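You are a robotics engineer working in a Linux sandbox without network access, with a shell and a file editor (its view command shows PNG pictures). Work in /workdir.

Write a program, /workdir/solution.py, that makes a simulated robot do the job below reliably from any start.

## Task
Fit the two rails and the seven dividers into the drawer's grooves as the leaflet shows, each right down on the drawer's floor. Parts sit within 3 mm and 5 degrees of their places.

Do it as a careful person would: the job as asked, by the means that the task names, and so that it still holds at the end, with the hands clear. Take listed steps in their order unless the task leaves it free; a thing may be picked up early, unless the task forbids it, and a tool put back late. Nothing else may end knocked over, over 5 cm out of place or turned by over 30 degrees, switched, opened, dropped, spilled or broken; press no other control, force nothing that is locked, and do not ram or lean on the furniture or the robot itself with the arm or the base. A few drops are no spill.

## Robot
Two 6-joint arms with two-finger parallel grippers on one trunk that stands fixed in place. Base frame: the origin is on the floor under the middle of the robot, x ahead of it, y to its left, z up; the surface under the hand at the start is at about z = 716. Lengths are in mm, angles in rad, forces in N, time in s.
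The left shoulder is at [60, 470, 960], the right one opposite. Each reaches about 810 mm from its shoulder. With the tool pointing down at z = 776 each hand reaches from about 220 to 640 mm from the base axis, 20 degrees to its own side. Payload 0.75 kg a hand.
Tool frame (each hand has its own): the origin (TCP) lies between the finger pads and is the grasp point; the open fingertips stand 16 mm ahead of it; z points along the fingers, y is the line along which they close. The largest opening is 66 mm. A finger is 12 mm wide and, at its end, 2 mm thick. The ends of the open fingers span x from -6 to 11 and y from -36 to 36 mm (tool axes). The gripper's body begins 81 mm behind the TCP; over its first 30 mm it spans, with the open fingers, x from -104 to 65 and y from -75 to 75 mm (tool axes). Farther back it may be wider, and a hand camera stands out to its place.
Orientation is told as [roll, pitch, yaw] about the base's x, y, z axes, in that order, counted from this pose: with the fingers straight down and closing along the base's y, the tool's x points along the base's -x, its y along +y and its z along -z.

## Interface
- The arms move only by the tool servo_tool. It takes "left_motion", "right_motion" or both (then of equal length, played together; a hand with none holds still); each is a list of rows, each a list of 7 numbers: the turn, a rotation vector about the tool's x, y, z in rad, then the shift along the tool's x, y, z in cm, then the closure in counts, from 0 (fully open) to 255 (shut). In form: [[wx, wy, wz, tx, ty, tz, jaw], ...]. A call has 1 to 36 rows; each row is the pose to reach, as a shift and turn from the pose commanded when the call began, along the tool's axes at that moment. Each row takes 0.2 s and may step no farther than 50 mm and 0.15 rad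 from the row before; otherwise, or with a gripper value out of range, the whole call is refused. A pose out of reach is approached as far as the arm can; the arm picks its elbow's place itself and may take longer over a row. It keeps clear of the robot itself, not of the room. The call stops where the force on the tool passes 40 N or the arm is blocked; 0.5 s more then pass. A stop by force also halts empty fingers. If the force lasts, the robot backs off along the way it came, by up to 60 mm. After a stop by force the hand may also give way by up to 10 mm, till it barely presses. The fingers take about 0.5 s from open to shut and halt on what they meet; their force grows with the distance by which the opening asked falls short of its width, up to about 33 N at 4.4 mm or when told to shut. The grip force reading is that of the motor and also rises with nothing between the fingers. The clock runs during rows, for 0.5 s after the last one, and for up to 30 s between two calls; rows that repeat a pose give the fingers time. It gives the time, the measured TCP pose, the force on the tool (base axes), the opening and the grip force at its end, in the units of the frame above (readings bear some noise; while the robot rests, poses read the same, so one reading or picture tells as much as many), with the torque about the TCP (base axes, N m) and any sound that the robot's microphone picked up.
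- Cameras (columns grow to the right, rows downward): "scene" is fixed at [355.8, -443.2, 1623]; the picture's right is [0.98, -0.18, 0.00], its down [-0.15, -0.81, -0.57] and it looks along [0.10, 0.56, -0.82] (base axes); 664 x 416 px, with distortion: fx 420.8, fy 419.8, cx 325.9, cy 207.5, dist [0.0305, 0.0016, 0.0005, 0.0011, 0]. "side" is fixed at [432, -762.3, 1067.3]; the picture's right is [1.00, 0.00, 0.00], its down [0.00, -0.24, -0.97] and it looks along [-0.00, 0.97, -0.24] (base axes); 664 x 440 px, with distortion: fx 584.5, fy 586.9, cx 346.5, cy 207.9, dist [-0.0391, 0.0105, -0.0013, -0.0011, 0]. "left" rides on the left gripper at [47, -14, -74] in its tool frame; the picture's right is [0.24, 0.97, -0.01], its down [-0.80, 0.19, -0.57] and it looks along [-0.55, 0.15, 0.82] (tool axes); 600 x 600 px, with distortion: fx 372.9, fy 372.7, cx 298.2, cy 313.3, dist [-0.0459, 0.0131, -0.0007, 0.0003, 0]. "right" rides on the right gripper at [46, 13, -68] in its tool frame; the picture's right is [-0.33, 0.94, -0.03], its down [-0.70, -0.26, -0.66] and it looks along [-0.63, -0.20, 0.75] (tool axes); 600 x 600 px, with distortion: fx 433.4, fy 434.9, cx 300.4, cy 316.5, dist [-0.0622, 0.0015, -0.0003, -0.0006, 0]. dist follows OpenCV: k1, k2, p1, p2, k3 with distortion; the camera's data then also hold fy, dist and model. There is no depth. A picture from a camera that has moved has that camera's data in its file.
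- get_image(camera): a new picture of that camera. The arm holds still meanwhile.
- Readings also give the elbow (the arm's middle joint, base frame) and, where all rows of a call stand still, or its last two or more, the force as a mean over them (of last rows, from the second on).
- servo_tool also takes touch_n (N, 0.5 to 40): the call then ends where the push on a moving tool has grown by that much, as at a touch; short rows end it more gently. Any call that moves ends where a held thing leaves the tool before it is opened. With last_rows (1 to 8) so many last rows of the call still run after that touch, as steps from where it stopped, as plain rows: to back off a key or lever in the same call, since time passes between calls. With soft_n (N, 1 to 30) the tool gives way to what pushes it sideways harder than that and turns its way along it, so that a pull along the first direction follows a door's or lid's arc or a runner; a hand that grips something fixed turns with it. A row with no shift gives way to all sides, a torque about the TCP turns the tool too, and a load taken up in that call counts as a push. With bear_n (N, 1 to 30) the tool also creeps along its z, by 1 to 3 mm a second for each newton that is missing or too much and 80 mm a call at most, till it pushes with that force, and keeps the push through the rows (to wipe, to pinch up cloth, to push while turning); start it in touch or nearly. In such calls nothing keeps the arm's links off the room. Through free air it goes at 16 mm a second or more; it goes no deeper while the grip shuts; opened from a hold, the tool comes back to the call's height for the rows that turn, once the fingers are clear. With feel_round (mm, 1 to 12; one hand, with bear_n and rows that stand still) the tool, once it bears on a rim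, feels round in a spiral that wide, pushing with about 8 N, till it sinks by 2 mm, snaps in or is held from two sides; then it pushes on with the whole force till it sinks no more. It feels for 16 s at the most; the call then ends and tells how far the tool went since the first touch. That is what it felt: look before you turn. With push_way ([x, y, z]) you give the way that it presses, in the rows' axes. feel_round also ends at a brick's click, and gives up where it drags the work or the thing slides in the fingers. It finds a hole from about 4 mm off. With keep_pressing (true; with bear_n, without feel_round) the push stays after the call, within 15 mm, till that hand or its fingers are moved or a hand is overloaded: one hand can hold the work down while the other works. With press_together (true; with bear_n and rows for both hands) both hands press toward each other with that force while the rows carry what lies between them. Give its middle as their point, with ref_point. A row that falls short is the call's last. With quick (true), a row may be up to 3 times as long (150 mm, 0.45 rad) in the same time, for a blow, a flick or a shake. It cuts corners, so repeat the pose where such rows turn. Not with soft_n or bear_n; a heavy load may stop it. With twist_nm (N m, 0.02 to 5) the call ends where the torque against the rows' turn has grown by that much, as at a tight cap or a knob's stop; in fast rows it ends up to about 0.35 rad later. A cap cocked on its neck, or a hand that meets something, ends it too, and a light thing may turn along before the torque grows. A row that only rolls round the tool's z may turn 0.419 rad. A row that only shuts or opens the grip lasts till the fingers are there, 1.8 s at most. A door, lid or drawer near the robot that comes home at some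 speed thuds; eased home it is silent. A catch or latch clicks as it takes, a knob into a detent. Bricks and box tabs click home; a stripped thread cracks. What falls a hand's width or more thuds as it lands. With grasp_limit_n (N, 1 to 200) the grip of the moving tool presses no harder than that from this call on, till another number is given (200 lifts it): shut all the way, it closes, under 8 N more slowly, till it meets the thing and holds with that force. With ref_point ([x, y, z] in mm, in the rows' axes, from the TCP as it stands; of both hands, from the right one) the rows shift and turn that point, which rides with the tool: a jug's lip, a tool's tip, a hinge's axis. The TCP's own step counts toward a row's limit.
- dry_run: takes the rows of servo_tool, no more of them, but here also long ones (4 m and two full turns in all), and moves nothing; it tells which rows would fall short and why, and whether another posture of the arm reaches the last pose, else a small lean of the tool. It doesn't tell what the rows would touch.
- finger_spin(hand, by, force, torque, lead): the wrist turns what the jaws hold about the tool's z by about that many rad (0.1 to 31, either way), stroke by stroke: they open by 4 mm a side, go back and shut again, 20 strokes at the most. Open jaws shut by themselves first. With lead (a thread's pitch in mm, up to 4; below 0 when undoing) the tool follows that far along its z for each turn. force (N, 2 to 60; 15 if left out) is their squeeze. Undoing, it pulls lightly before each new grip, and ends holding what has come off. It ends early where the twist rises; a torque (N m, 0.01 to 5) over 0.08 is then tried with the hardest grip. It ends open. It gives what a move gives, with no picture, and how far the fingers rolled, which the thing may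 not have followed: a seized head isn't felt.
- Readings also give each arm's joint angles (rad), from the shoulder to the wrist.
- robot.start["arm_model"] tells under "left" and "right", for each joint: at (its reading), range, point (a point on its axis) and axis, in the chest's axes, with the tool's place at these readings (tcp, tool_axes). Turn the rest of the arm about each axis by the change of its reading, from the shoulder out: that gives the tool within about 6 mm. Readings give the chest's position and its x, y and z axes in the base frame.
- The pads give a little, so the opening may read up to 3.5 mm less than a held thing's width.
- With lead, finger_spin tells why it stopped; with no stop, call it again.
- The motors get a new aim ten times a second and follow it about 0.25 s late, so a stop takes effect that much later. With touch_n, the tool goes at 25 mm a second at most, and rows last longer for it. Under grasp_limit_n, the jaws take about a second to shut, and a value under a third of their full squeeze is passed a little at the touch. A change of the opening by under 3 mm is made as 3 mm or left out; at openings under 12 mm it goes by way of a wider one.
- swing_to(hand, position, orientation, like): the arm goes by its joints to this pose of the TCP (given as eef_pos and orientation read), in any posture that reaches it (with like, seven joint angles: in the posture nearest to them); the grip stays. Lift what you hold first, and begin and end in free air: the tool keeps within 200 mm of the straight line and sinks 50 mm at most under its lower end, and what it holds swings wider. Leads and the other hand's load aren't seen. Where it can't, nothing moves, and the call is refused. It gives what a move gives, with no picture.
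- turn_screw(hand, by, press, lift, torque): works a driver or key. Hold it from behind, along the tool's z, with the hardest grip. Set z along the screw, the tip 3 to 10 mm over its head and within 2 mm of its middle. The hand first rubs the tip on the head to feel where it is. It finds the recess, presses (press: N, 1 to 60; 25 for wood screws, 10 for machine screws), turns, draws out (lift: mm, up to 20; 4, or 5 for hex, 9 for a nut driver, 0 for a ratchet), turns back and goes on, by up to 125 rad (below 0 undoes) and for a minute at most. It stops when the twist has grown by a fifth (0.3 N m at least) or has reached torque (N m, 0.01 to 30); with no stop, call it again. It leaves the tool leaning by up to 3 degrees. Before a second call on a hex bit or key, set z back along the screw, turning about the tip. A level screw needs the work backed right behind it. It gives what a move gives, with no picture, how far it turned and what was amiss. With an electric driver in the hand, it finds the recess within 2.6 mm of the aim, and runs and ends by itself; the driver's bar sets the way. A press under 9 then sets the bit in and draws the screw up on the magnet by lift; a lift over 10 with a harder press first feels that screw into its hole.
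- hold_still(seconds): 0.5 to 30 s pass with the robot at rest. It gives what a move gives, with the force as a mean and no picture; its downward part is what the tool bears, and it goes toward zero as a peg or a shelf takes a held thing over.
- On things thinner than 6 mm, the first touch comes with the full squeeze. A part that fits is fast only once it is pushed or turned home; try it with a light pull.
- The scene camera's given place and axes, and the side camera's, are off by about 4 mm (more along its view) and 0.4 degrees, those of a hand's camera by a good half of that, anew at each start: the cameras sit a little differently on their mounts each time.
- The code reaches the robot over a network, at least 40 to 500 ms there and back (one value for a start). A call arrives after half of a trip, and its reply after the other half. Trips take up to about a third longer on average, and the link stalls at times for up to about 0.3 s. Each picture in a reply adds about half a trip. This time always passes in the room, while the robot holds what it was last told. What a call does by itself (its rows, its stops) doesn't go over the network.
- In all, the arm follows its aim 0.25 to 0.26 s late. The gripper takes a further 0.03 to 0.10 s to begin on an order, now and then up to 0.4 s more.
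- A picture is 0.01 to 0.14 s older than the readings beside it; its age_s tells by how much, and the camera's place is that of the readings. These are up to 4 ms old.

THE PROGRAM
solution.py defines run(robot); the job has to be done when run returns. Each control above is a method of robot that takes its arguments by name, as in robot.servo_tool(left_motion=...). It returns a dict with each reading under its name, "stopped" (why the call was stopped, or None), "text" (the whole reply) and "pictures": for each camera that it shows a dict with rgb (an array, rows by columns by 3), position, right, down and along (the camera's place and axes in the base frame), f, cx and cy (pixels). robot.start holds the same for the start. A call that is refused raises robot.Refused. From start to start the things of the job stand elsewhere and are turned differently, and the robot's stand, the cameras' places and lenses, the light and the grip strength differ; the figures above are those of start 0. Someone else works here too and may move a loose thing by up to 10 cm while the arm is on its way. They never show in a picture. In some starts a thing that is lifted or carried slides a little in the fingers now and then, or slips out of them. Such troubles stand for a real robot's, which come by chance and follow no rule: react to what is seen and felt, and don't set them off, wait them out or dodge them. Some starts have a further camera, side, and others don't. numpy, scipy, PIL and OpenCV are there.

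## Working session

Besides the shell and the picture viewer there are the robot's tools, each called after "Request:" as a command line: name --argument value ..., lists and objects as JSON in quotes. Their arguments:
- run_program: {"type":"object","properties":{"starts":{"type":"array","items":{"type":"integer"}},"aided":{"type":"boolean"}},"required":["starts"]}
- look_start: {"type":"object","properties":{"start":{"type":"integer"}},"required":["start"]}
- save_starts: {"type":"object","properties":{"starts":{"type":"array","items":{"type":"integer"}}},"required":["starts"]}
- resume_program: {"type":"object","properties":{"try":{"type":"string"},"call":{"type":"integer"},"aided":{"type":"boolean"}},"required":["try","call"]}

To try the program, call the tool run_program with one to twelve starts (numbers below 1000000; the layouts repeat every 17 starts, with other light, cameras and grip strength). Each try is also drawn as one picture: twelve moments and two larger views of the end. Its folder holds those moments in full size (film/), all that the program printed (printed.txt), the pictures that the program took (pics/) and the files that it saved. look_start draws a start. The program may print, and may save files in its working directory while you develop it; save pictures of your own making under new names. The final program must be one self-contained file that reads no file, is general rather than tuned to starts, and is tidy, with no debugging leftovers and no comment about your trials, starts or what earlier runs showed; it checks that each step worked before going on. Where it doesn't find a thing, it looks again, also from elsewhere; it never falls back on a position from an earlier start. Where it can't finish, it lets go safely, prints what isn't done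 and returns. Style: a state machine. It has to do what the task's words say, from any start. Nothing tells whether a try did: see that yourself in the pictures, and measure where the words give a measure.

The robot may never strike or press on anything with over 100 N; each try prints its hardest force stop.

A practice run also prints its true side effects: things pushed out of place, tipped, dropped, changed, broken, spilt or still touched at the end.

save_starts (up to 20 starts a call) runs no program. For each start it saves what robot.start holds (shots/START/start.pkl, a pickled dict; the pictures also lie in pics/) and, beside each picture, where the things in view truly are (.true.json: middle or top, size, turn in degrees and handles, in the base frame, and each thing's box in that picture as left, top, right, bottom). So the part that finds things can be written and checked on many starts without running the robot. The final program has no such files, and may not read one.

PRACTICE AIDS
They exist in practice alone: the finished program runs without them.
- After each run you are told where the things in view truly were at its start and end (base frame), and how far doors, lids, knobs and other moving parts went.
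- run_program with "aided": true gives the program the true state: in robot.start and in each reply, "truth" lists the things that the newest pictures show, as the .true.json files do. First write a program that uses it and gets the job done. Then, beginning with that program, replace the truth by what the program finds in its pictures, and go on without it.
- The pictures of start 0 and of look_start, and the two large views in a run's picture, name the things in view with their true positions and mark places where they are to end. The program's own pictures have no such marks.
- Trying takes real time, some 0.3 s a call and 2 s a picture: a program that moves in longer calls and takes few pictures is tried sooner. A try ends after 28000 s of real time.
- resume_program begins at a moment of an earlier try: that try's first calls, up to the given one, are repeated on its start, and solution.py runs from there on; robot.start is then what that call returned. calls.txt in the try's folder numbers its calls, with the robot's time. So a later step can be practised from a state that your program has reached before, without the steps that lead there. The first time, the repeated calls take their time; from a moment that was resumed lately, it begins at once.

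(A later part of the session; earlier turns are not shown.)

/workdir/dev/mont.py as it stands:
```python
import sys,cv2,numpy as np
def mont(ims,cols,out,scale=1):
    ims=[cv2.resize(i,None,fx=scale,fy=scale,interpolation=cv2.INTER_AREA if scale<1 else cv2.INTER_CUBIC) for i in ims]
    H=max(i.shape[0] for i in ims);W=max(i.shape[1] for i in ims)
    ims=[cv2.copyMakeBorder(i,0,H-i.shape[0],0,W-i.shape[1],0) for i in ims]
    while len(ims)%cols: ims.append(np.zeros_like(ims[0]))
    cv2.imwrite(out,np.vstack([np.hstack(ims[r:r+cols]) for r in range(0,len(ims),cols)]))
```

```bash
cd /workdir && cat src/4_world.py src/5_plan.py
```

```text
# ------------------------------------------------------------------------------------------ world

class Slot:
    """A place that the leaflet gives to a part."""

    def __init__(self, world, kind, lane, groove):
        self.world, self.kind, self.lane, self.groove, self.part = world, kind, lane, groove, None

    def __str__(self):
        return f"rail {self.lane + 1}" if self.kind == "rail" else f"{self.kind} divider in groove {self.groove}"

    def mouths(self):
        """Where the bottoms of its two grooves end at the top, in the drawer's frame."""
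        scale = self.world.scale.value
        if self.kind == "rail":
            return scale * np.array([(RAIL_X[self.lane], side * HALF_LENGTH, WALL_TOP) for side in (-1, 1)])
        rails = {slot.lane: slot.part.local for slot in self.world.slots if slot.kind == "rail"}
        y, result = PITCH * (3 - self.groove), []
        for side, lane in ((-1, self.lane - 1), (1, self.lane)):
            if lane in rails:
                result.append(rails[lane][:3, 3] + scale * np.array([-side * RAIL_CORE, y, HEIGHT / 2]))
            else:
                result.append(scale * np.array([side * HALF_WIDTH, y, WALL_TOP]))
        return np.array(result)

    @property
    def place(self):
        a, b = self.mouths()
        middle = (*(a + b)[:2] / 2, (FLOOR + HEIGHT / 2) * self.world.scale.value)
        return self.world.drawer.place @ pose(middle, (0, 0, np.arctan2(b[1] - a[1], b[0] - a[0])))


class World:
    """What is known of the robot and the things, and how pictures add to it."""

    SEEN = {"drawer": 0.41, "rail": 0.25, "long": 0.35, "medium": 0.35, "short": 0.35}

    def __init__(self, robot):
        self.robot, self.belief = robot, Belief()
        self.scale = Scale(self.belief)
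        self.arms = [Arm(robot, side, self.belief) for side in ("left", "right")]
        self.fixed_cameras = [Camera(self.belief, name, robot.start["pictures"][name])
                              for name in ("scene", "side") if name in robot.start["pictures"]]
        self.drawer = Body(self.belief, "drawer", drawer_shape())
        self.parts = [Body(self.belief, kind, SHAPES[kind]) for kind, _, _ in LEAFLET]
        self.slots = [Slot(self, *step) for step in LEAFLET]

    def other(self, arm):
        return self.arms[arm is self.arms[0]]

    def size(self, kind):
        return self.scale.value * np.array(SIZES[kind])

    def bodies(self, but=None):
        return [body for body in (self.drawer, *self.parts) if body.known and body is not but]

    def loose_parts(self):
        return [part for part in self.parts if all(slot.part is not part for slot in self.slots)]

    def obstacles(self, but=None, more=()):
        """The things, the room and the robot's fixed parts; more are further poses with boxes."""
        items = [(body.place, body.shape.bulk * self.scale.value, 0) for body in self.bodies(but)]
        items += [(place, boxes, 10) for place, boxes in more]
        deck, mast = [(-240, -610, 700), (DECK_FRONT, 610, DECK_TOP)], [(-250, -50, 800), (-150, 50, 1800)]
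        bases = [(arm.shoulder - (100, 100, 130), arm.shoulder + (100, 100, -75)) for arm in self.arms]
        items.append((pose(), [deck, mast, *bases], 1))
        if self.drawer.known:
            table, riser = [(-900, -1200, -300), (900, 1200, -BOARD[2])], [(172, -245, -15), (380, 245, 60)]
            leaflet = self.drawer.place @ pose((176, 0, 57), (0, -0.94, 0))
            items += [(self.drawer.place, [table, riser], 0), (leaflet, [[(0, -240, -80), (335, 240, 0)]], 12)]
        else:
            items.append((pose(), [[(DECK_FRONT, -900, 0), (1200, 900, 880)], [(500, -900, 0), (1200, 900, 1100)]], 0))
        return obstacles_from(items)

    def view(self, eye, place):
        result = inverse(eye) @ place
        result[:3, 3] /= self.scale.value
        return result

    def screens(self, eye, but=None):
        return [(self.view(eye, body.place), body.shape.solids) for body in self.bodies(but)]

    def look(self, camera):
        data = self.robot.get_image(camera=camera.name)["pictures"][camera.name]
        if camera.parent:
            camera.parent.note_place(stated_place(data) @ inverse(camera.mount))
        clouds = []
        for arm in self.arms:
            fingers, links = arm.clouds(arm.joints, arm.opening)
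            clouds += fingers if arm is camera.parent else fingers + links
        return Picture(camera, data["rgb"], camera.covered_by(clouds))

    def predict(self, camera, body):
        """The body's expected view, and the derivative of its twist by the state."""
        view = self.view(camera.place, body.place)
        slope = adjoint(inverse(body.place)) @ (body.slope() - camera.slope())
        slope[:3] /= self.scale.value
        slope[:3, self.scale.span.start] = inverse(view)[:3, 3]
        return view, slope

    def match(self, picture, body):
        view, slope = self.predict(picture.camera, body)
        return picture.match(body.shape, view, slope @ self.belief.covariance @ slope.T,
                             self.screens(picture.camera.place, body))

    def locate(self, picture, body):
        """Measures a body in the newest picture: True if it is there, False if not, None if out of sight."""
        fit = self.match(picture, body)
        if fit is None:
            return None
        view, slope = self.predict(picture.camera, body); d = twist(inverse(view) @ fit.view)  #dbg
        log('  see', picture.camera.name, body.kind, 'n', fit.count, 'sup', fit.support, 'chi', (fit.support - fit.merit) / .003, d * (1, 1, 1, 1e3, 1e3, 1e3))  #dbg
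        spy(self, picture, body, fit)  #dbg
        if fit.merit < self.SEEN[body.kind]:
            return False
        self.belief.fuse(lambda: self.predict(picture.camera, body), fit)
        picture.place = picture.camera.place
        rec('see', cam=picture.camera.name, kind=body.kind, view=self.view(picture.place, body.place), place=body.place, eye=picture.place, scale=self.scale.value, parent=type(body.parent).__name__, others=[(b.kind, self.view(picture.place, b.place)) for b in self.bodies(body)], arms=[(a.joints, a.opening, a.camera.local) for a in self.arms], sup=fit.support, n=fit.count)  #dbg
        return True

    def find_drawer(self):
        """Searches every camera's picture for the drawer's rim, and takes the place where most of it fits."""
        def evidence(find):
            self.drawer.put(None, raised(find[1], -WALL_TOP), (25, 25, 9, 3e-4, 3e-4, 0.06))
            fit = self.match(find[0], self.drawer)
            return fit.count * (fit.merit - self.SEEN["drawer"]) if fit else -np.inf

        plane, rim = pose((460, 0, TABLE_ABOUT + BOARD[2] + WALL_TOP)), (2 * HALF_WIDTH + WALL, 2 * HALF_LENGTH + WALL)
        pictures = [self.look(camera) for camera in (self.fixed_cameras[0], *(arm.camera for arm in self.arms))]
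        finds = [(picture, place) for picture in pictures
                 for place in itertools.islice(rectangles([picture], plane, 380, rim, 5, np.arange(-0.7, 0.7, 0.03)), 4)]
        best = max(finds, key=evidence, default=None)
        self.drawer.known = bool(best and evidence(best) > 60 and self.locate(best[0], self.drawer))
        for picture in pictures:
            if self.drawer.known and picture is not best[0]:
                self.locate(picture, self.drawer)
        return self.drawer.known

    def weigh(self, pictures, kind, place):
        """Shifts a supposed part on its support till it fits the pictures best: evidence, support and pose."""
        sights = []
        for picture in pictures:
            view = self.view(picture.place, place)
            outline = picture.outline(SHAPES[kind], view, self.screens(picture.place), 4.0)
            if len(outline.points) > 5:
                sights.append((picture, outline, view))
        if len(sights) < 2:
            return 0, 0, place
        best, length = np.zeros(6), sum(outline.step.sum() for _, outline, _ in sights)
        for blur in (3.0, 2.0, 1.4):
            trials = best + RANDOM.normal(size=(150, 6)) * (4, 1.5, 0, 0, 0, 3 / SIZES[kind][0]) * blur ** 2 / 9
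            shown = sum(picture.support(outline, view, trials, blur) @ outline.step for picture, outline, view in sights)
            best = trials[shown.argmax()]
        return shown.max() - 0.25 * length, shown.max() / length, twisted(place, best)

    def find_standing(self, pictures, parts, ground, reach):
        """Searches the pictures for these parts, standing on the plane ground."""
        scale, finds = self.scale.value, []
        for kind in sorted({part.kind for part in parts}):
            length, thickness, height = self.size(kind)
            cell, step = (2.5, 0.015) if kind == "rail" else (1.5, 0.04)
            tops = rectangles(pictures, raised(ground, height), reach, (length, thickness), cell, np.arange(0, np.pi, step))
            for top in itertools.islice(tops, 18):
                finds.append((*self.weigh(pictures, kind, raised(top, -height / 2)), kind))
        for evidence, support, place, kind in sorted(finds, key=lambda find: -find[0]):
            part = next((part for part in parts if part.kind == kind and not part.known), None)
            half = self.size(kind) / 2 * (0.9, 0.9, 0.5)
            free = gaps_to(self.obstacles(), apply(place, lattice(corners(-half, half), 4))).min() > 0
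            if support > .33 and (free or part): log('  cand', kind, evidence, support, place[:3, 3], twist(place)[5], 'free' if free else '', 'TAKEN' if part and free and support > self.SEEN[kind] else '')  #dbg
            if part and free and support > self.SEEN[kind]:
                self.rest(part, place, (1.5, 1, 0.2, 0.003, 0.001, 2 / SIZES[kind][0]))

    def rest(self, part, place, spread):
        part.put(self.drawer, inverse(self.drawer.place) @ place, spread)
        part.known = True


# --------------------------------------------------------------------------------------- planning

Leg = namedtuple("Leg", "cost arm part grasp source_turn target target_turn gap")
Option = namedtuple("Option", "cost turn gap")

DOWN = pose(turn=(0, np.pi, 0))
JAW_ROOM = 11.0                 # how much wider than a part the jaws open among the others
HAND_OVER_COST = 1.5
STAGES = [pose((80, y, DECK_TOP), (0, 0, np.pi / 2)) for y in (-160, -80, 0, 80, 160)]


def lift_for(kind):
    """How far above its place a part is clear of what stands around."""
    return 105.0 if kind == "rail" else 72.0


class Planner:
    """Chooses grasps, routes and viewpoints."""

    def __init__(self, world):
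        self.world, self.stage_options = world, {}

    def grasps(self, kind):
        """Costs and tool poses on a part: by its faces, from above, leaning along it."""
        length, _, height = self.world.size(kind)
        offsets = (-24, -14, 20, 30) if kind == "rail" else np.linspace(-1, 1, 5) * (length / 2 - 14)
        result = []
        for lean, offset, depth in itertools.product(np.arange(-0.45, 1.25, 0.15), offsets, (27, 20)):
            tool = pose((offset, 0, height / 2 - depth), (0, -lean, 0)) @ DOWN @ pose(-Arm.FINGERTIP)
            middle = offset - depth / 2 * np.tan(lean)
            if abs(middle) < length / 2 - 12:
                result.append((1.5 * lean ** 2 + 3 * (middle / length) ** 2 + 0.03 * (27 - depth), tool))
        return result

    def option(self, arm, kind, place, grasp, obstacles, gaps):
        """The best way round to have a part in this grasp at a place, or the least of gaps above it."""
        best = Option(np.inf, None, 0)
        opening = self.world.size(kind)[1] + JAW_ROOM
        for turn in HALF_TURNS:
            tool = place @ turn @ grasp
            above = arm.reach(raised(tool, lift_for(kind)))
            if above is None or arm.clearance(above, OPEN, obstacles) < 5:
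                continue
            for gap in gaps:
                joints = arm.reach(raised(tool, gap))
                room = -1 if joints is None else arm.clearance(joints, opening, obstacles)
                if room > 0:
                    limits = np.minimum(np.minimum(joints, above) - Arm.LOWEST, Arm.HIGHEST - np.maximum(joints, above))
                    cost = 0.5 * np.exp(-limits / 0.15).sum() + 0.8 * np.exp(-room / 2.5) + 0.15 * np.sqrt(gap)
                    best = min(best, Option(cost, turn, gap), key=lambda option: option.cost)
                    break
        return best

    def options(self, kind, place, obstacles, gaps=(0,)):
        grasps = self.grasps(kind)
        return {arm: [self.option(arm, kind, place, grasp, obstacles, gaps) for _, grasp in grasps]
                for arm in self.world.arms}

    def best_leg(self, part, takes, target, gives):
        legs = [Leg(cost + take.cost + give.cost, arm, part, grasp, take.turn, target, give.turn, give.gap)
                for arm in self.world.arms
                for (cost, grasp), take, give in zip(self.grasps(part.kind), takes[arm], gives[arm])]
        return min(legs, key=lambda leg: leg.cost)

    def next_leg(self, slot, parts):
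        """The first leg of the best way of one of the parts into the slot, straight or by the deck."""
        world, kind = self.world, slot.kind
        fits = self.options(kind, slot.place, world.obstacles(), (0, 8, 16, 24, 32))
        takes = {part: self.options(kind, part.place, world.obstacles(part)) for part in parts}
        legs = [self.best_leg(part, takes[part], None, fits) for part in parts]
        if min(leg.cost for leg in legs) > HAND_OVER_COST:
            for number, stage in enumerate(STAGES):
                stage = raised(stage, world.size(kind)[2] / 2)
                if (kind, number) not in self.stage_options:
                    self.stage_options[kind, number] = self.options(kind, stage, world.obstacles())
                there = self.stage_options[kind, number]
                onward = self.best_leg(parts[0], there, None, fits).cost + HAND_OVER_COST
                firsts = [self.best_leg(part, takes[part], stage, there) for part in parts]
                legs += [leg._replace(cost=leg.cost + onward) for leg in firsts]
        best = min(legs, key=lambda leg: leg.cost)
        return best if np.isfinite(best.cost) else None

    def route(self, arm, goal):
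        """Joint angles to go through that keep the arm and its load clear of everything, or None."""
        world, other, start = self.world, self.world.other(arm), arm.joints
        obstacles, cargo = world.obstacles(arm.held, other.boxes(other.joints)), None
        if arm.held:
            half = world.size(arm.held.kind) / 2
            cargo = apply(arm.held.local, lattice(corners(-half, half), 12))

        def room(joints):
            return arm.clearance(joints, arm.opening, obstacles, cargo)

        def clear(a, b):
            for joints in np.linspace(b, a, int(np.abs(b - a) @ (24, 24, 16, 8, 8, 6)) + 1, endpoint=False):
                spot = arm.tool(joints)[:3, 3]
                if room(joints) < min(20, *(least - 2 + 0.2 * np.linalg.norm(spot - end) for end, least in ends)):
                    return False
            return True

        if room(goal) < min(15, arm.clearance(goal, arm.opening, world.obstacles(arm.held), cargo)):
            return None
        ends = [(arm.tool(joints)[:3, 3], room(joints)) for joints in (start, goal)]
        if clear(start, goal):
            return [goal]
        for attempt in range(80):
            detours = (0, -0.1 * (attempt % 4 + 1), 0, 0, 0, 0) + RANDOM.normal(size=(2, 6)) * 0.02 * (attempt // 4)
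            first, second = np.clip((start, goal) + detours, Arm.LOWEST, Arm.HIGHEST)
            if clear(start, first) and clear(goal, second) and clear(first, second):
                return [first, second, goal]
        return None

    def viewpoint(self, arm, points, distances, liking, more=(), weights=None):
        """Joint angles from which the arm's camera sees the points well, and which of them it sees.

        liking rates joint angles with the camera's pose; more are further poses with boxes in the way.
        """
        world, camera, target = self.world, arm.camera, np.average(points, 0, weights)
        hidden = camera.covered_by(arm.clouds(arm.joints, OPEN)[0])
        screens = [(inverse(body.place), body.shape.bulk * world.scale.value) for body in world.bodies()
                   if body.parent not in world.arms] + [(inverse(place), boxes) for place, boxes in more]
        bearing = pose(turn=(0, 0, np.arctan2(*(target - arm.shoulder)[1::-1])))
        choices = [arm.joints]
        for _ in range(3000):
            sideways, outward, roll, right, down = RANDOM.uniform((-.6, -1.2, -1.8, -.25, -.6), (.6, .4, 1.8, .25, .1))
            tool = bearing @ pose(turn=(sideways, outward, 0)) @ pose(turn=(0, 0, roll)) @ DOWN
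            spot = unit(np.array([right, down, 1])) * RANDOM.uniform(*distances)
            joints = arm.reach(pose(target - apply(tool @ camera.local, spot)) @ tool, slack=-0.05)
            choices += [] if joints is None else [joints]
            if len(choices) > 400:
                break
        rated = []
        for joints in choices:
            eye = arm.tool(joints) @ camera.local
            shown = camera.shows(apply(inverse(eye), points), hidden)
            for back, boxes in screens:
                shown[shown] = ~screened(apply(back, eye[:3, 3]), apply(back, points[shown]), boxes)
            rated.append((np.average(shown, weights=weights) + liking(joints, eye), joints, shown))
        obstacles = world.obstacles(more=more)
        doubt = np.sqrt(np.trace((lambda slope: slope @ world.belief.covariance @ slope.T)(
            (adjoint(inverse(arm.place)) @ arm.slope())[:3])))
        for rating, joints, shown in sorted(rated, key=lambda entry: -entry[0]):
            if arm.clearance(joints, OPEN, obstacles) > 22 + 1.5 * doubt:
                log('  viewpoint', arm.side, rating, shown.mean(), joints, 'doubt', doubt)  #dbg
                return joints, shown
        raise Hindered(f"the {arm.side} camera has no clear viewpoint")
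```

```bash
cd /workdir && cat src/6_job.py; cat dev/hook.py; cat build
```

```text
# -------------------------------------------------------------------------------------------- job

class Job:
    """The state machine. Each state is a method that does one step, checks it and returns the next."""

    def __init__(self, robot):
        self.world = World(robot)
        self.planner = Planner(self.world)
        self.slot = self.leg = None
        self.visits = Counter()

    def run(self):
        state = self.find_drawer
        while state:
            log('STATE', state.__name__, self.slot)  #dbg
            self.visits[state, self.slot] += 1
            if self.visits[state, self.slot] > 6 and state != self.finish:
                state = self.finish
            try:
                state = state()
            except Dropped:
                log('DROPPED')  #dbg
                self.leg.arm.held = None
                state = self.finish
            except Hindered as reason:
                print(reason)
                log('HINDERED', reason)  #dbg
                state = None if state == self.finish else self.finish

    # helpers

    def travel(self, arm, joints):
        if joints is None:
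            raise Hindered(f"the {arm.side} arm does not reach")
        route = self.planner.route(arm, joints)
        if route is None:
            self.park(self.world.other(arm))
            route = self.planner.route(arm, joints)
        if route is None:
            raise Hindered(f"the {arm.side} arm has no clear route")
        if np.abs(joints - arm.joints).max() > 0.003:
            arm.drive(route, 30 if arm.held else 40)

    def park(self, arm):
        route = self.planner.route(arm, arm.solve(pose((290, 0.72 * arm.shoulder[1], 1000)) @ DOWN))
        if route:
            arm.drive(route, 40)

    def regard(self, part, arms):
        """Measures the drawer, the fitted rails and the part with these arms' cameras; whether it showed."""
        world, seen = self.world, False
        marks = [slot.part for slot in world.slots if slot.kind == "rail" and slot.part not in (None, part)]
        for arm in arms:
            picture = world.look(arm.camera)
            for body in (world.drawer, *marks):
                world.locate(picture, body)
            seen = world.locate(picture, part) or seen
        return seen

    @property
    def seat(self):
        return self.slot.place @ self.leg.target_turn

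    def rims(self):
        """The heights of the slot's two mouths above the drawer's floor, in the order of the part's x."""
        mouths = apply(inverse(self.seat) @ self.world.drawer.place, self.slot.mouths())
        return mouths[np.argsort(mouths[:, 0]), 2] + self.world.size(self.slot.kind)[2] / 2

    def feet(self, place):
        """How far the two lower corners of a part at this place are from where they belong."""
        length, _, height = self.world.size(self.slot.kind)
        ends = np.array([(-length, 0, -height), (length, 0, -height)]) / 2
        return apply(inverse(self.seat) @ place, ends) - ends

    def stance(self, heights, shift=0.0):
        """The pose of a part over its slot that has its lower corners at these heights."""
        length, _, height = self.world.size(self.slot.kind)
        slant = np.arcsin((heights[0] - heights[1]) / length)
        return self.seat @ pose((shift, 0, np.mean(heights) - height / 2), (0, slant, 0)) @ pose((0, 0, height / 2))

    def holding(self, place):
        """The tool's pose that has the held part at this place."""
        return place @ inverse(self.leg.part.local)

    def watch_held(self, slide):
        """Measures the held part with both cameras, allowing for that many mm of sliding in the fingers."""
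        arm, part = self.leg.arm, self.leg.part
        part.loosen(np.array([1, 0.03, 1, 0.002, 0.02, 0.001]) * slide)
        seen = self.regard(part, (self.world.other(arm), arm))
        log(' feet', self.feet(part.place).ravel(), 'rims', self.rims(), 'in hand', twist(self.leg.grasp @ part.local) * (1, 1, 1, 1e3, 1e3, 1e3), seen)  #dbg
        return seen

    # states

    def find_drawer(self):
        world = self.world
        if world.find_drawer():
            return self.calibrate
        for arm in world.arms:
            self.park(arm)
        return self.find_drawer

    def calibrate(self):
        """Each hand looks at the drawer from many sides, which tells the errors of its arm and camera."""
        world = self.world
        for arm in world.arms:
            self.park(world.other(arm))
            visited, sightings = [arm.joints], 0

            def novelty(joints, _):
                return 0.6 * np.linalg.norm((visited - joints) * (2, 1.5, 1, 1, 1, 0.6), axis=1).min()

            while sightings < 8 and len(visited) < sightings + 6:
                top = np.array([HALF_WIDTH, HALF_LENGTH, WALL_TOP + 3])
                rim = apply(world.drawer.place, lattice(corners(top * (-1, -1, 1), top), 60))
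                self.travel(arm, self.planner.viewpoint(arm, rim, (200, 380), novelty)[0])
                visited.append(arm.joints)
                sightings += bool(world.locate(world.look(arm.camera), world.drawer))
            log('CAL', arm.side, arm.errors[:2].ravel() * 1e3, twist(inverse(arm.camera.mount) @ arm.camera.local) * (1, 1, 1, 1e3, 1e3, 1e3), 'drawer', twist(world.drawer.place), 'scale', world.scale.value * 100)  #dbg
            if sightings < 5:
                return self.find_drawer
        return self.plan

    def plan(self):
        world = self.world
        self.slot = next((slot for slot in world.slots if not slot.part), None)
        if not self.slot:
            return self.finish
        parts = [part for part in world.loose_parts() if part.kind == self.slot.kind and part.known]
        if not parts:
            return self.survey
        on_deck = [part for part in parts if part.place[2, 3] > DECK_TOP]
        self.leg = self.planner.next_leg(self.slot, on_deck or parts)
        if self.leg: log('LEG', self.slot, self.leg.arm.side, self.leg.cost, 'grasp', twist(self.leg.grasp @ pose(Arm.FINGERTIP) @ DOWN), 'from', self.leg.part.place[:3, 3], 'to', 'slot' if self.leg.target is None else self.leg.target[:3, 3], 'gap', self.leg.gap)  #dbg
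        return self.approach if self.leg else self.survey

    def survey(self):
        """Looks over the end of the board where parts of the wanted kind stand."""
        world, rails = self.world, self.slot.kind == "rail"
        parts = [part for part in world.loose_parts() if (part.kind == "rail") == rails]
        ground = world.drawer.place @ pose((0, 300 if rails else -300, 0))
        arm = min(world.arms, key=lambda arm: np.linalg.norm(arm.shoulder - ground[:3, 3]))
        for part in parts:
            part.known = False
        zone = apply(ground, lattice(corners((-150, -120, HEIGHT), (150, 120, HEIGHT)), 30))
        crowd = [(ground, np.array([[(-200, -180, 0), (200, 180, HEIGHT - 1)]]))]
        pictures, wanted = [], np.ones(len(zone))

        def liking(_, eye):
            apart = min((np.linalg.norm(eye[:3, 3] - picture.place[:3, 3]) for picture in pictures), default=0)
            return 0.6 * unit(eye[:3, 3] - ground[:3, 3])[2] + min(apart, 100) / 300

        for _ in range(5):
            joints, shown = self.planner.viewpoint(arm, zone, (200, 310), liking, crowd, wanted)
            self.travel(arm, joints)
            pictures.append(world.look(arm.camera))
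            world.locate(pictures[-1], world.drawer)
            wanted[shown] *= 0.4
        world.find_standing(pictures, parts, ground, 260)
        return self.plan

    def approach(self):
        """Brings the open hand over the part and finds it there anew."""
        arm, part, leg = self.leg.arm, self.leg.part, self.leg
        self.travel(arm, arm.reach(raised(part.place @ leg.source_turn @ leg.grasp, lift_for(part.kind)), 0.1))
        part.loosen((1.5, 1.5, 0, 0, 0, 2 / SIZES[part.kind][0]))
        return self.pick if self.regard(part, [arm]) else self.survey

    def pick(self):
        arm, part, leg = self.leg.arm, self.leg.part, self.leg
        thickness = self.world.size(part.kind)[1]

        def grasp(height=0):
            return raised(part.place @ leg.source_turn @ leg.grasp, height)

        arm.grip(thickness + JAW_ROOM)
        arm.settle(grasp(34), 1.5)
        if not self.regard(part, [arm]):
            log('UNSEEN before pick')  #dbg
            pass
        arm.settle(grasp(), 1.0)
        self.regard(part, [arm])
        log(' grasp miss', twist(inverse(grasp()) @ arm.place) * (1, 1, 1, 1e3, 1e3, 1e3))  #dbg
        arm.grip(0)
        log(' width', arm.opening)  #dbg
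        if not thickness - 4 < arm.opening < thickness + 2:
            arm.grip(thickness + JAW_ROOM)
            arm.glide(grasp(lift_for(part.kind)))
            arm.grip(OPEN)
            return self.survey
        # The jaws centre the part between them and leave it as it stood within their plane.
        shift = twist(leg.grasp @ inverse(arm.place) @ part.place @ leg.source_turn) * (1, 0, 1, 0, 1, 0)
        part.put(arm, twisted(inverse(leg.grasp), shift), (0.7, 0.4, 0.7, 0.015, 0.01, 0.01))
        arm.held = part
        arm.glide(raised(arm.place, lift_for(part.kind)))
        return self.carry if leg.target is None else self.set_down

    def set_down(self):
        """Stands the part on the robot's deck for the next grasp."""
        arm, part, target = self.leg.arm, self.leg.part, self.leg.target @ self.leg.target_turn
        self.travel(arm, arm.reach(self.holding(raised(target, 40)), 0.1))
        part.loosen((2, 0, 2, 0, 0.04, 0))
        self.regard(part, [arm])
        log(' in hand', twist(self.leg.grasp @ part.local) * (1, 1, 1, 1e3, 1e3, 1e3))  #dbg
        arm.settle(self.holding(raised(target, 6)), 1.0)
        arm.glide(self.holding(raised(target, -3)), pace=3, free=False)
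        log(' set down', twist(inverse(target) @ part.place) * (1, 1, 1, 1e3, 1e3, 1e3))  #dbg
        part.put(None, twisted(target, twist(inverse(target) @ part.place) * (1, 1, 0, 0, 0, 1)),
                 (1.5, 1.5, 0.7, 0.003, 0.001, 0.02))
        self.let_go()
        self.regard(part, [arm])
        return self.plan

    def let_go(self):
        arm, part = self.leg.arm, self.leg.part
        arm.held = None
        arm.grip(self.world.size(part.kind)[1] + JAW_ROOM)
        arm.glide(raised(arm.place, 65))
        arm.grip(OPEN)

    def carry(self):
        """Takes the part over its slot and brings the other hand's camera to watch."""
        world, arm, part = self.world, self.leg.arm, self.leg.part
        watcher, (length, _, height) = world.other(arm), world.size(part.kind)
        self.travel(arm, arm.reach(self.holding(raised(self.seat, lift_for(part.kind))), 0.1))
        entry = self.stance(self.rims())
        faces = apply(entry, lattice(corners((-length / 2, 0, 4 - height / 2), (length / 2, 0, height / 2)), 25))
        sweep = [item for place in (entry, raised(self.seat, self.leg.gap), part.place)
                 for item in arm.boxes(arm.solve(self.holding(place)))[1:]]

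        def liking(joints, eye):
            offset = apply(inverse(entry), eye[:3, 3])
            _, facing, steep = np.abs(unit(offset))
            staying = 0.12 * (np.abs(joints - watcher.joints).max() < 0.003)
            return 0.6 * min(facing, 0.75) + min(steep, 0.55) - np.linalg.norm(offset) / 700 + staying

        self.travel(watcher, self.planner.viewpoint(watcher, faces, (190, 400), liking, sweep)[0])
        self.watch_held(3)
        return self.align

    def entry_heights(self):
        """Heights of the part's lower corners: over the slot, one end in, both in; and the end that leads."""
        rims = self.rims()
        lead = int(rims[1] > rims[0] + 3)
        stagger = max(abs(rims[1] - rims[0]), 8)
        over = rims + 3 + stagger * (np.arange(2) != lead)
        return over, over - stagger, np.full(2, rims.min() - 9), lead

    def align(self):
        """Brings the part's leading corner just over its groove."""
        arm, part = self.leg.arm, self.leg.part
        over, _, _, lead = self.entry_heights()
        away = 0.5 * (1 - 2 * lead)
        arm.glide(self.holding(self.stance(over + 5, away)))
        for _ in range(3):
            arm.settle(self.holding(self.stance(over, away)), 0.6)
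            self.watch_held(0.3)
            if np.abs(self.feet(part.place) - self.feet(self.stance(over, away)))[lead, :2].max() < 0.8:
                break
        return self.enter

    def enter(self):
        """Lowers one end into its groove, then the other."""
        arm, part = self.leg.arm, self.leg.part
        over, one_in, both_in, lead = self.entry_heights()
        toward = 0.3 * (2 * lead - 1)
        arm.glide(self.holding(self.stance(one_in)), pace=3, free=False)
        self.watch_held(0.5)
        if self.feet(part.place)[lead, 2] < self.rims()[lead] - 2.5:
            if np.abs(self.feet(part.place) - self.feet(self.stance(one_in, toward)))[1 - lead, :2].max() > 0.6:
                arm.settle(self.holding(self.stance(one_in, toward)), 0.8)
                log(' settled', self.feet(part.place).ravel())  #dbg
            arm.glide(self.holding(self.stance(both_in, 2 * toward)), pace=3, free=False)
            self.watch_held(0.5)
            if (self.feet(part.place)[:, 2] < self.rims() - 3.5).all():
                return self.lower
        log('MISSED')  #dbg
        arm.glide(raised(arm.place, (over - self.feet(part.place)[:, 2]).max()), pace=5, free=False)
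        return self.align

    def lower(self):
        arm, part, gap = self.leg.arm, self.leg.part, self.leg.gap
        for push in (3, 10, 20):
            arm.glide(self.holding(raised(self.seat, gap or -push)), pace=5, free=False)
            self.watch_held(0.5)
            if self.feet(part.place)[:, 2].max() < (gap + 4 if gap else 1.2):
                break
        arm.glide(arm.place, free=False)
        self.world.rest(part, self.seat, (0.7, 0.2, 2 + gap / 2, 0.005, 2 / SIZES[part.kind][0], 0.3 / SIZES[part.kind][0]))
        self.let_go()
        return self.check

    def check(self):
        arm, part = self.leg.arm, self.leg.part
        seen = self.regard(part, (self.world.other(arm), arm))
        log('SEATED', self.slot, self.feet(part.place).ravel(), seen)  #dbg
        self.slot.part = part
        return self.plan

    def finish(self):
        for arm in self.world.arms:
            self.park(arm)
        missing = [str(slot) for slot in self.world.slots if not slot.part]
        print("Not done: " + ", ".join(missing) if missing else "All parts are fitted.")


def run(robot):
    Job(robot).run()


# ---- development recorder
import pickle as _pk, time as _tm, traceback as _tb
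_REC = []; _CALLS = []; _LOG = []; _NOW = [0.0]
np.set_printoptions(precision=2, suppress=True, linewidth=200)
def log(*a):
    _LOG.append(f'[{len(_CALLS)} {_NOW[0]:.0f}s] ' + ' '.join(f'{x:.2f}' if isinstance(x, (float, np.floating)) else str(x) for x in a))
def rec(tag, **k): _REC.append((tag, len(_CALLS), k))
def spy(*a, **k): pass
class _Tap:
    def __init__(s, r): s._r = r; s.start = r.start; s.Refused = r.Refused
    def __getattr__(s, n):
        def f(**k):
            try: o = getattr(s._r, n)(**k)
            except s._r.Refused as e:
                _CALLS.append((n, k, str(e))); log('REFUSED', n, e); raise
            c = dict(o); c['pictures'] = {m: dict(p, rgb=None) for m, p in (o.get('pictures') or {}).items()}
            _CALLS.append((n, k, c)); _NOW[0] = o.get('time', _NOW[0])
            odd = [l for l in o.get('text', '').split('\n') if l and not l.startswith(('time', 'left_', 'right_', 'chest', 'left joints', 'right joints'))]
            if n != 'get_image' and (odd or o.get('stopped')): log('TEXT', n, o.get('stopped'), odd)
            return o
        return f
_run = run
def run(robot):
    t = _tm.time()
    try: _run(_Tap(robot))
    except BaseException: log(_tb.format_exc()); print(_tb.format_exc()[-400:])
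    log('real', _tm.time() - t, 'cpu', _tm.process_time())
    open('log.txt', 'w').write('\n'.join(_LOG) + '\n'); _pk.dump(_REC, open('rec.pkl', 'wb'))
    for c in _CALLS:
        if isinstance(c[2], dict):
            for p in c[2]['pictures'].values(): p['rgb'] = None
    _pk.dump((robot.start, _CALLS), open('calls.pkl', 'wb'))
#!/bin/bash
cd /workdir
if [ "$1" = final ]; then cat src/[0-9]_*.py | grep -v '#dbg' > solution.py; else cat src/[0-9]_*.py dev/hook.py > solution.py; fi
cat src/[0-9]_*.py dev/hook.py > dev/sol.py; ./py -m py_compile solution.py && wc -l solution.py
```

```bash
cd /workdir && cat dev/ov.py dev/ed.py dev/common.py; ls runs; ls runs/006_start9 | head -20; cat py
```

```text
from common import *
import sol
from sol import *
class Fake:
    def __init__(s,st): s.start=st
def rundir(r): return glob.glob(f'/workdir/runs/{r.split("_")[0].zfill(3)}_start{r.split("_")[1]}')[0]
class Run:
    def __init__(s,r):
        s.d=rundir(r); s.st,s.C=pickle.load(open(s.d+'/calls.pkl','rb')); s.R=pickle.load(open(s.d+'/rec.pkl','rb')); s.w=World(Fake(s.st))
        s.cams={c.name:c for c in s.w.fixed_cameras+[a.camera for a in s.w.arms]}; s.sees=[(n,k) for t,n,k in s.R if t=='see']
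        num=lambda f:int(f.split('/')[-1].split('_')[0]); s.files=dict(zip([i+1 for i,c in enumerate(s.C) if c[0]=='get_image'],sorted([f for f in glob.glob(s.d+'/pics/*.png') if num(f)],key=num)))
    def rgb(s,n): return cv2.imread(s.files[n])[:,:,::-1]
    def pic(s,n,k):
        cam=s.cams[k['cam']]; cam.parent=None; cam.local=k['eye']; cl=[]
        for a,(q,o,_) in zip(s.w.arms,k['arms']):
            f,l=a.clouds(q,o); cl+=f if a.side==cam.name else f+l
        return Picture(cam,s.rgb(n),cam.covered_by(cl))
    def shape(s,kind): return s.w.drawer.shape if kind=='drawer' else SHAPES[kind]
    def screens(s,k): return [(v,s.shape(kd).solids) for kd,v in k['others']]
def crop(p,shape,view,screens,label='',size=500,lines=True,box=None):
    o=p.outline(shape,view,screens,1.); uv=p.trace(o,view)[0]
    c=(uv.min(0)+uv.max(0))/2; r=max(np.ptp(uv,axis=0).max()/2+15,40)
    if box: c=p.camera.project(apply(view,box[:3])); r=box[3]
    z=size/(2*r); M=np.array([[z,0,size/2-z*c[0]],[0,z,size/2-z*c[1]]])
    im=cv2.warpAffine((255*(p.rgb[:,:,::-1]/255)**.7).astype(np.uint8),M,(size,size),flags=cv2.INTER_CUBIC)
    if lines:
        for pts,col in((p.pixels,(255,0,0)),(uv,(0,255,0))):
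            e=np.rint(pts*z+M[:,2]).astype(int); e=e[((e>=0)&(e<size)).all(1)]; im[e[:,1],e[:,0]]=col
    cv2.putText(im,label,(4,18),0,.55,(0,0,255),2); return im
if __name__=='__main__':
    ims=[]
    for a in sys.argv[1:]:
        if '_' in a: r=Run(a); continue
        n,*rest=a.split(':'); n=int(n); ks=[k for m,k in r.sees if m==n and rest and k['kind'].startswith(rest[0])]
        if not ks: im=cv2.resize((255*(r.rgb(n)[:,:,::-1]/255)**.7).astype(np.uint8),(500,500),interpolation=cv2.INTER_AREA); cv2.putText(im,a,(4,18),0,.55,(0,0,255),2); ims.append(im); continue
        k=ks[-1]; ims.append(crop(r.pic(n,k),r.shape(k['kind']),k['view'],r.screens(k),f'{a} {k["cam"]} {k["sup"]:.2f}',box=eval(rest[1]) if rest[1:] else None,lines=not rest[2:]))
    mont(ims,3 if len(ims)!=4 else 2,'view/a.png',1 if len(ims)<=6 else .8)
import glob
def sub(a,b):
    hits=[f for f in glob.glob('/workdir/src/*.py') if a in open(f).read()]
    assert len(hits)==1 and open(hits[0]).read().count(a)==1,(hits,a)
    s=open(hits[0]).read(); open(hits[0],'w').write(s.replace(a,b))
def between(a,z,b):
    "replace from a up to (not including) z"
    hits=[f for f in glob.glob('/workdir/src/*.py') if a in open(f).read()]
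    assert len(hits)==1 and open(hits[0]).read().count(a)==1,(hits,a)
    s=open(hits[0]).read(); i=s.index(a); j=s.index(z,i+len(a)); open(hits[0],'w').write(s[:i]+b+s[j:])
import pickle,json,glob,cv2,numpy as np,sys
from mont import mont
def truth(s):
    T={}
    for f in glob.glob(f'/workdir/shots/{s}/pics/*.true.json'):
        for t in json.load(open(f))['things']:
            if 'size' in t: T[(t['name'],tuple(t['centre']))]=t
    return list(T.values())
def start(s): return pickle.load(open(f'/workdir/shots/{s}/start.pkl','rb'))
def proj(p,X):
    X=np.asarray(X,float); sh=X.shape[:-1]
    R=np.array([p['right'],p['down'],p['along']]); c=(X.reshape(-1,3)-p['position'])@R.T
    x=c[:,0]/c[:,2];y=c[:,1]/c[:,2];k1,k2,p1,p2,k3=p['dist'];r2=x*x+y*y;g=1+k1*r2+k2*r2*r2
    return np.stack([p['f']*(x*g+2*p1*x*y+p2*(r2+2*x*x))+p['cx'],p['fy']*(y*g+p1*(r2+2*y*y)+2*p2*x*y)+p['cy']],-1).reshape(*sh,2)
002_start0
003_start0
004_start9
005_start14
005_start2
005_start5
005_start9
006_start0
006_start9
007_start3
007_start9
calls.pkl
calls.txt
film
film.png
log.txt
pics
printed.txt
rec.pkl
solution.py
#!/bin/bash
export OMP_NUM_THREADS=1 OPENBLAS_NUM_THREADS=1 PYTHONPATH=/workdir/dev:$PYTHONPATH
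cd /workdir; exec python "$@"
```

```bash
cd /workdir && grep -v '  see\|  cand\|viewpoint' runs/006_start9/log.txt | cut -c1-220 | head -170
```

```text
[0 0s] STATE find_drawer None
[3 0s] STATE calibrate None
[28 88s] CAL left [-3.87  0.3   2.93 -1.84 -4.31 -1.42  0.   -0.07  0.63 -1.5  -4.16  1.2 ] [-1.77  0.48 -4.27  0.45 -2.87 -1.44] drawer [365.07  35.56 730.47   0.     0.     0.06] scale 95.73
[51 172s] CAL right [-17.28 -25.35   6.79  90.32 -33.57 -55.23   0.     0.74   2.03  -0.71   2.33  -4.93] [-1.34 -0.8  -1.68  5.77  4.66  2.86] drawer [368.62  38.5  731.27  -0.    -0.     0.07] scale 95.68
[51 172s] STATE plan None
[51 172s] STATE survey rail 2
[61 198s] STATE plan rail 2
[61 198s] LEG rail 2 left 0.12 grasp [20.    0.   -3.96  0.    0.15  0.  ] from [351.11 292.58 754.2 ] to slot gap 0
[61 198s] STATE approach rail 2
[63 204s] STATE pick rail 2
[75 221s]  grasp miss [-0.09  0.39  0.39 -5.25 -3.22  8.67]
[76 223s]  width 10.10
[77 226s] STATE carry rail 2
[81 239s]  feet [ -1.75   3.65 108.48  -1.75   2.85 108.24] rims [55.72 55.72] in hand [-0.23 -0.09  0.83  1.52  3.7   0.27] True
[81 239s] STATE align rail 2
[89 249s]  feet [ 0.83 -0.59 58.76  0.71 -0.14 66.83] rims [55.72 55.72] in hand [-0.07 -0.05  0.72  1.19  2.49  0.32] True
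[89 249s] STATE enter rail 2
[92 252s]  feet [ 0.49 -0.29 50.75  0.36 -1.   59.3 ] rims [55.73 55.73] in hand [ 0.25 -0.    0.75  0.15  1.3   0.55] True
[97 260s]  settled [-0.8  -0.11 51.13 -0.92 -0.79 59.48]
[100 262s]  feet [-1.51 -0.71 50.92 -1.59  0.05 44.33] rims [55.73 55.73] in hand [ 0.17  0.04  0.91 -1.   23.41  0.02] True
[100 262s] STATE lower rail 2
[103 266s]  feet [-4.9  -0.77 26.09 -4.97 -0.57 19.49] rims [55.74 55.74] in hand [ 0.19  0.05  0.9  -1.   23.39  0.05] False
[106 270s]  feet [-7.59 -1.03 21.63 -7.75 -1.03 12.13] rims [55.74 55.74] in hand [ 0.21  0.05  0.9  -1.   23.38  0.06] False
[109 273s]  feet [-11.3   -0.76  14.3  -11.51  -1.39   3.36] rims [55.74 55.74] in hand [ 0.22  0.06  0.91 -0.98 23.31  0.09] False
[113 282s] STATE check rail 2
[115 282s] SEATED rail 2 [ 0.   -0.19  0.28 -0.    0.03  1.03] True
[115 282s] STATE plan rail 2
[115 282s] LEG rail 1 left 0.13 grasp [-14.     0.    -3.95   0.     0.15   0.  ] from [340.06 369.73 754.04] to slot gap 0
[115 282s] STATE approach rail 1
[117 288s] STATE pick rail 1
[127 302s]  grasp miss [-0.68 -0.05  0.11  2.05 -2.57 -1.11]
[128 304s]  width 10.10
[129 307s] STATE carry rail 1
[134 321s]  feet [  1.51  -2.4  108.81   1.49  -0.39 106.45] rims [55.73 55.73] in hand [-0.72  0.14 -0.61  7.11 10.38  1.46] True
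[134 321s] STATE align rail 1
[142 331s]  feet [ 0.54 -0.65 59.05  0.42 -0.08 67.28] rims [55.75 55.75] in hand [-1.08  0.22 -0.73 10.46  9.95  3.7 ] True
[142 331s] STATE enter rail 1
[145 334s]  feet [-0.07 -0.51 51.89 -0.24  0.25 61.47] rims [55.75 55.75] in hand [-1.42  0.24 -0.6  13.78 10.2   4.71] True
[148 337s]  feet [-0.67 -0.03 47.77 -0.67  1.4  48.92] rims [55.75 55.75] in hand [-1.52  0.26 -0.74 16.35  8.89  5.69] True
[148 337s] STATE lower rail 1
[151 341s]  feet [-0.51 -0.08  1.28 -0.51  0.99  0.08] rims [55.75 55.75] in hand [-1.79  0.24 -0.69 16.75 14.43  5.24] True
[154 344s]  feet [ 0.57 -0.05  0.92  0.56  1.26 -0.19] rims [55.76 55.76] in hand [-1.66  0.21 -0.65 16.39 20.    5.1 ] True
[158 352s] STATE check rail 1
[160 352s] SEATED rail 1 [ 0.81 -0.09  0.72  0.81  0.33  0.66] True
[160 352s] STATE plan rail 1
[160 352s] STATE survey long divider in groove 2
[170 372s] STATE plan long divider in groove 2
[170 372s] LEG long divider in groove 2 right 0.36 grasp [ 0.    0.   -3.96  0.   -0.3   0.  ] from [ 306.6  -193.08  754.03] to slot gap 0
[170 372s] STATE approach long divider in groove 2
[173 385s] STATE pick long divider in groove 2
[180 394s] UNSEEN before pick
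[183 398s]  grasp miss [-0.45  0.54 -0.08  0.08 -2.08 -3.62]
[184 400s]  width 4.70
[185 403s] STATE carry long divider in groove 2
[190 419s]  feet [-4.21  3.15 84.04 -4.21  3.67 83.37] rims [55.73 46.83] in hand [-3.16 -0.99  2.86 -6.48  9.51  8.65] True
[190 419s] STATE align long divider in groove 2
[198 429s]  feet [ 0.14 -0.51 60.79  0.14 -0.81 60.4 ] rims [55.74 46.97] in hand [-3.04 -1.08  3.04 -5.68  7.57  6.89] True
[198 429s] STATE enter long divider in groove 2
[201 432s]  feet [ 0.46  0.58 54.11  0.46  0.33 53.08] rims [55.74 46.97] in hand [-3.33 -1.1   3.52 -6.09 19.68  9.98] True
[201 432s] MISSED
[202 434s] STATE align long divider in groove 2
[210 442s]  feet [ 0.79  0.49 60.31  0.79  0.45 60.59] rims [55.74 47.03] in hand [-2.94 -1.18  2.94 -5.28 16.8   9.66] True
[210 442s] STATE enter long divider in groove 2
[213 446s]  feet [ 0.33 -0.92 50.22  0.32 -1.35 49.3 ] rims [55.75 47.06] in hand [-2.6  -1.19  2.81 -5.36 24.94  8.49] True
[218 453s]  settled [ 0.49 -0.74 46.92  0.49 -1.21 46.79]
[221 455s]  feet [-0.03 -0.17 45.23 -0.03 -0.57 44.7 ] rims [55.75 47.08] in hand [-3.   -1.17  3.12 -5.62 28.85  7.61] True
[221 455s] MISSED
[222 458s] STATE align long divider in groove 2
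[230 466s]  feet [-0.33 -1.09 57.51 -0.34 -1.71 56.95] rims [55.75 47.1 ] in hand [-3.28 -1.16  3.   -6.61 31.07  7.25] True
[237 474s]  feet [ 0.13  2.63 61.91  0.13  2.78 62.34] rims [55.75 47.11] in hand [-3.12 -1.19  3.04 -6.24 25.87  7.16] True
[244 482s]  feet [-1.43 -0.68 57.02 -1.43 -0.9  56.14] rims [55.75 47.12] in hand [-3.27 -1.18  2.99 -6.71 30.56  6.93] True
[244 482s] STATE enter long divider in groove 2
[247 484s]  feet [-0.33  0.05 52.54 -0.33 -0.08 52.62] rims [55.75 47.12] in hand [-3.29 -1.2   3.16 -6.66 29.35  7.21] True
[250 488s]  feet [ 0.05  0.52 45.34  0.05  0.49 45.15] rims [55.75 47.12] in hand [-3.53 -1.22  3.24 -6.12 35.8   8.19] True
[250 488s] MISSED
[251 490s] STATE align long divider in groove 2
[259 498s]  feet [ 0.25  2.27 59.99  0.24  1.49 59.83] rims [55.75 47.12] in hand [-3.15 -1.24  2.69 -5.95 33.06  8.23] True
[263 502s]  feet [ 0.02 -0.82 57.64  0.01 -0.09 57.21] rims [55.75 47.11] in hand [-3.31 -1.24  2.62 -6.44 37.87  7.76] True
[270 510s]  feet [ 0.3   2.57 60.35  0.29  2.14 60.58] rims [55.76 47.11] in hand [-3.09 -1.26  2.88 -6.13 29.32  7.62] True
[270 510s] STATE enter long divider in groove 2
[273 513s]  feet [-0.18 -0.63 52.11 -0.18 -0.91 51.62] rims [55.76 47.11] in hand [-3.11 -1.25  3.14 -6.16 38.36  7.2 ] True
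[277 520s]  settled [-0.27 -0.01 50.78 -0.27 -0.16 50.62]
[280 522s]  feet [-0.48 -0.14 38.5  -0.48 -0.15 37.86] rims [55.75 47.11] in hand [-3.39 -1.24  3.1  -6.14 43.54  6.99] True
[280 522s] STATE lower long divider in groove 2
[283 526s]  feet [ 0.66  0.24 -0.06  0.66  0.04 -0.08] rims [55.75 47.1 ] in hand [-2.53 -1.22  3.75 -6.14 43.85  6.99] True
[287 534s] STATE check long divider in groove 2
[289 534s] SEATED long divider in groove 2 [ 0.78 -0.09 -0.64  0.77  0.02 -1.26] True
[289 534s] STATE plan long divider in groove 2
[289 534s] LEG long divider in groove 5 right 0.07 grasp [ 0.    0.   -3.95  0.    0.15  0.  ] from [ 310.81 -243.72  754.12] to slot gap 0
[289 534s] STATE approach long divider in groove 5
[291 539s] STATE pick long divider in groove 5
[300 551s]  grasp miss [-0.34 -0.56 -0.06 -1.13  6.35  5.1 ]
[301 554s]  width 4.70
[302 556s] STATE carry long divider in groove 5
[307 571s]  feet [ 1.55 -0.44 73.53  1.54 -0.56 75.06] rims [55.77 47.11] in hand [  0.67  -0.75   2.79 -13.53 -13.9    1.72] True
[307 571s] STATE align long divider in groove 5
[315 580s]  feet [ 0.99  0.52 57.83  0.99  0.32 57.73] rims [55.76 47.12] in hand [  0.67  -0.76   2.75 -14.16 -12.38   1.16] True
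[315 580s] STATE enter long divider in groove 5
[318 583s]  feet [ 1.35  0.12 51.96  1.35 -0.22 52.2 ] rims [55.76 47.13] in hand [  1.19  -0.75   2.79 -14.65  -8.99   0.41] True
[323 591s]  settled [ 0.77 -0.13 49.27  0.77 -0.31 49.48]
[326 593s]  feet [ 0.26  0.27 38.31  0.25 -0.15 38.98] rims [55.76 47.14] in hand [  0.94  -0.74   2.81 -14.69 -13.32   0.22] True
[326 593s] STATE lower long divider in groove 5
[329 598s]  feet [1.05 1.24 1.32 1.05 1.11 2.2 ] rims [55.76 47.15] in hand [  1.17  -0.72   2.7  -15.19 -20.72   0.45] True
[332 600s]  feet [1.06 1.52 0.51 1.06 1.46 0.44] rims [55.76 47.16] in hand [  1.66  -0.71   2.27 -16.56 -18.55   0.17] True
[336 609s] STATE check long divider in groove 5
[338 609s] SEATED long divider in groove 5 [-0.24  0.18 -0.97 -0.24  0.08 -1.  ] True
[338 609s] STATE plan long divider in groove 5
[338 609s] LEG short divider in groove 1 right 1.55 grasp [ 0.    0.   -3.94  0.   -0.    0.  ] from [ 450.43 -182.21  754.26] to [ 80.     0.   856.06] gap 0
[338 609s] STATE approach short divider in groove 1
[340 615s] STATE pick short divider in groove 1
[351 630s]  grasp miss [ 0.23 -0.26  0.48 -1.26  3.57 -2.14]
[352 632s]  width 4.70
[353 635s] STATE set_down short divider in groove 1
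[355 640s]  in hand [ -0.45  -0.7    4.26  -3.07 -21.06   4.5 ]
[358 646s]  set down [-0.   -0.3   1.08  0.97 -4.   -3.56]
[362 652s] STATE plan short divider in groove 1
[362 652s] LEG short divider in groove 1 left 0.03 grasp [ 0.    0.   -3.95  0.   -0.    0.  ] from [ 79.82   0.7  855.61] to slot gap 0
[362 652s] STATE approach short divider in groove 1
[366 667s] STATE pick short divider in groove 1
[373 677s]  grasp miss [ 0.2   0.6   0.48 -4.7   3.79  4.54]
[374 679s]  width 4.70
[375 682s] STATE carry short divider in groove 1
[379 692s]  feet [ 0.31 -2.69 77.13  0.3  -3.27 77.8 ] rims [47.16 50.71] in hand [  0.06  -0.34   2.57   7.15 -20.18  -5.7 ] True
[379 692s] STATE align short divider in groove 1
[387 702s]  feet [-3.15 -0.19 58.56 -3.35 -0.76 53.82] rims [47.16 50.71] in hand [  0.05  -0.38   2.63   7.55 -20.83  -7.58] True
[394 710s]  feet [-3.16 -0.89 58.5  -3.36 -1.06 53.69] rims [47.16 50.71] in hand [ -0.05  -0.38   2.76   7.82 -20.98  -8.02] True
[401 718s]  feet [-3.15 -0.88 58.42 -3.36 -1.08 53.62] rims [47.15 50.71] in hand [ -0.07  -0.39   2.78   7.9  -19.26  -8.79] True
[401 718s] STATE enter short divider in groove 1
[404 721s]  feet [-3.2  -1.11 55.67 -3.38 -1.38 51.13] rims [47.15 50.71] in hand [ -0.1   -0.39   2.75   7.69 -21.18  -9.04] True
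[404 721s] MISSED
[405 724s] STATE align short divider in groove 1
[406 725s] HINDERED the left arm was stopped: None
[406 725s] STATE finish short divider in groove 1
[410 735s] real 956.31 cpu 60.51
```

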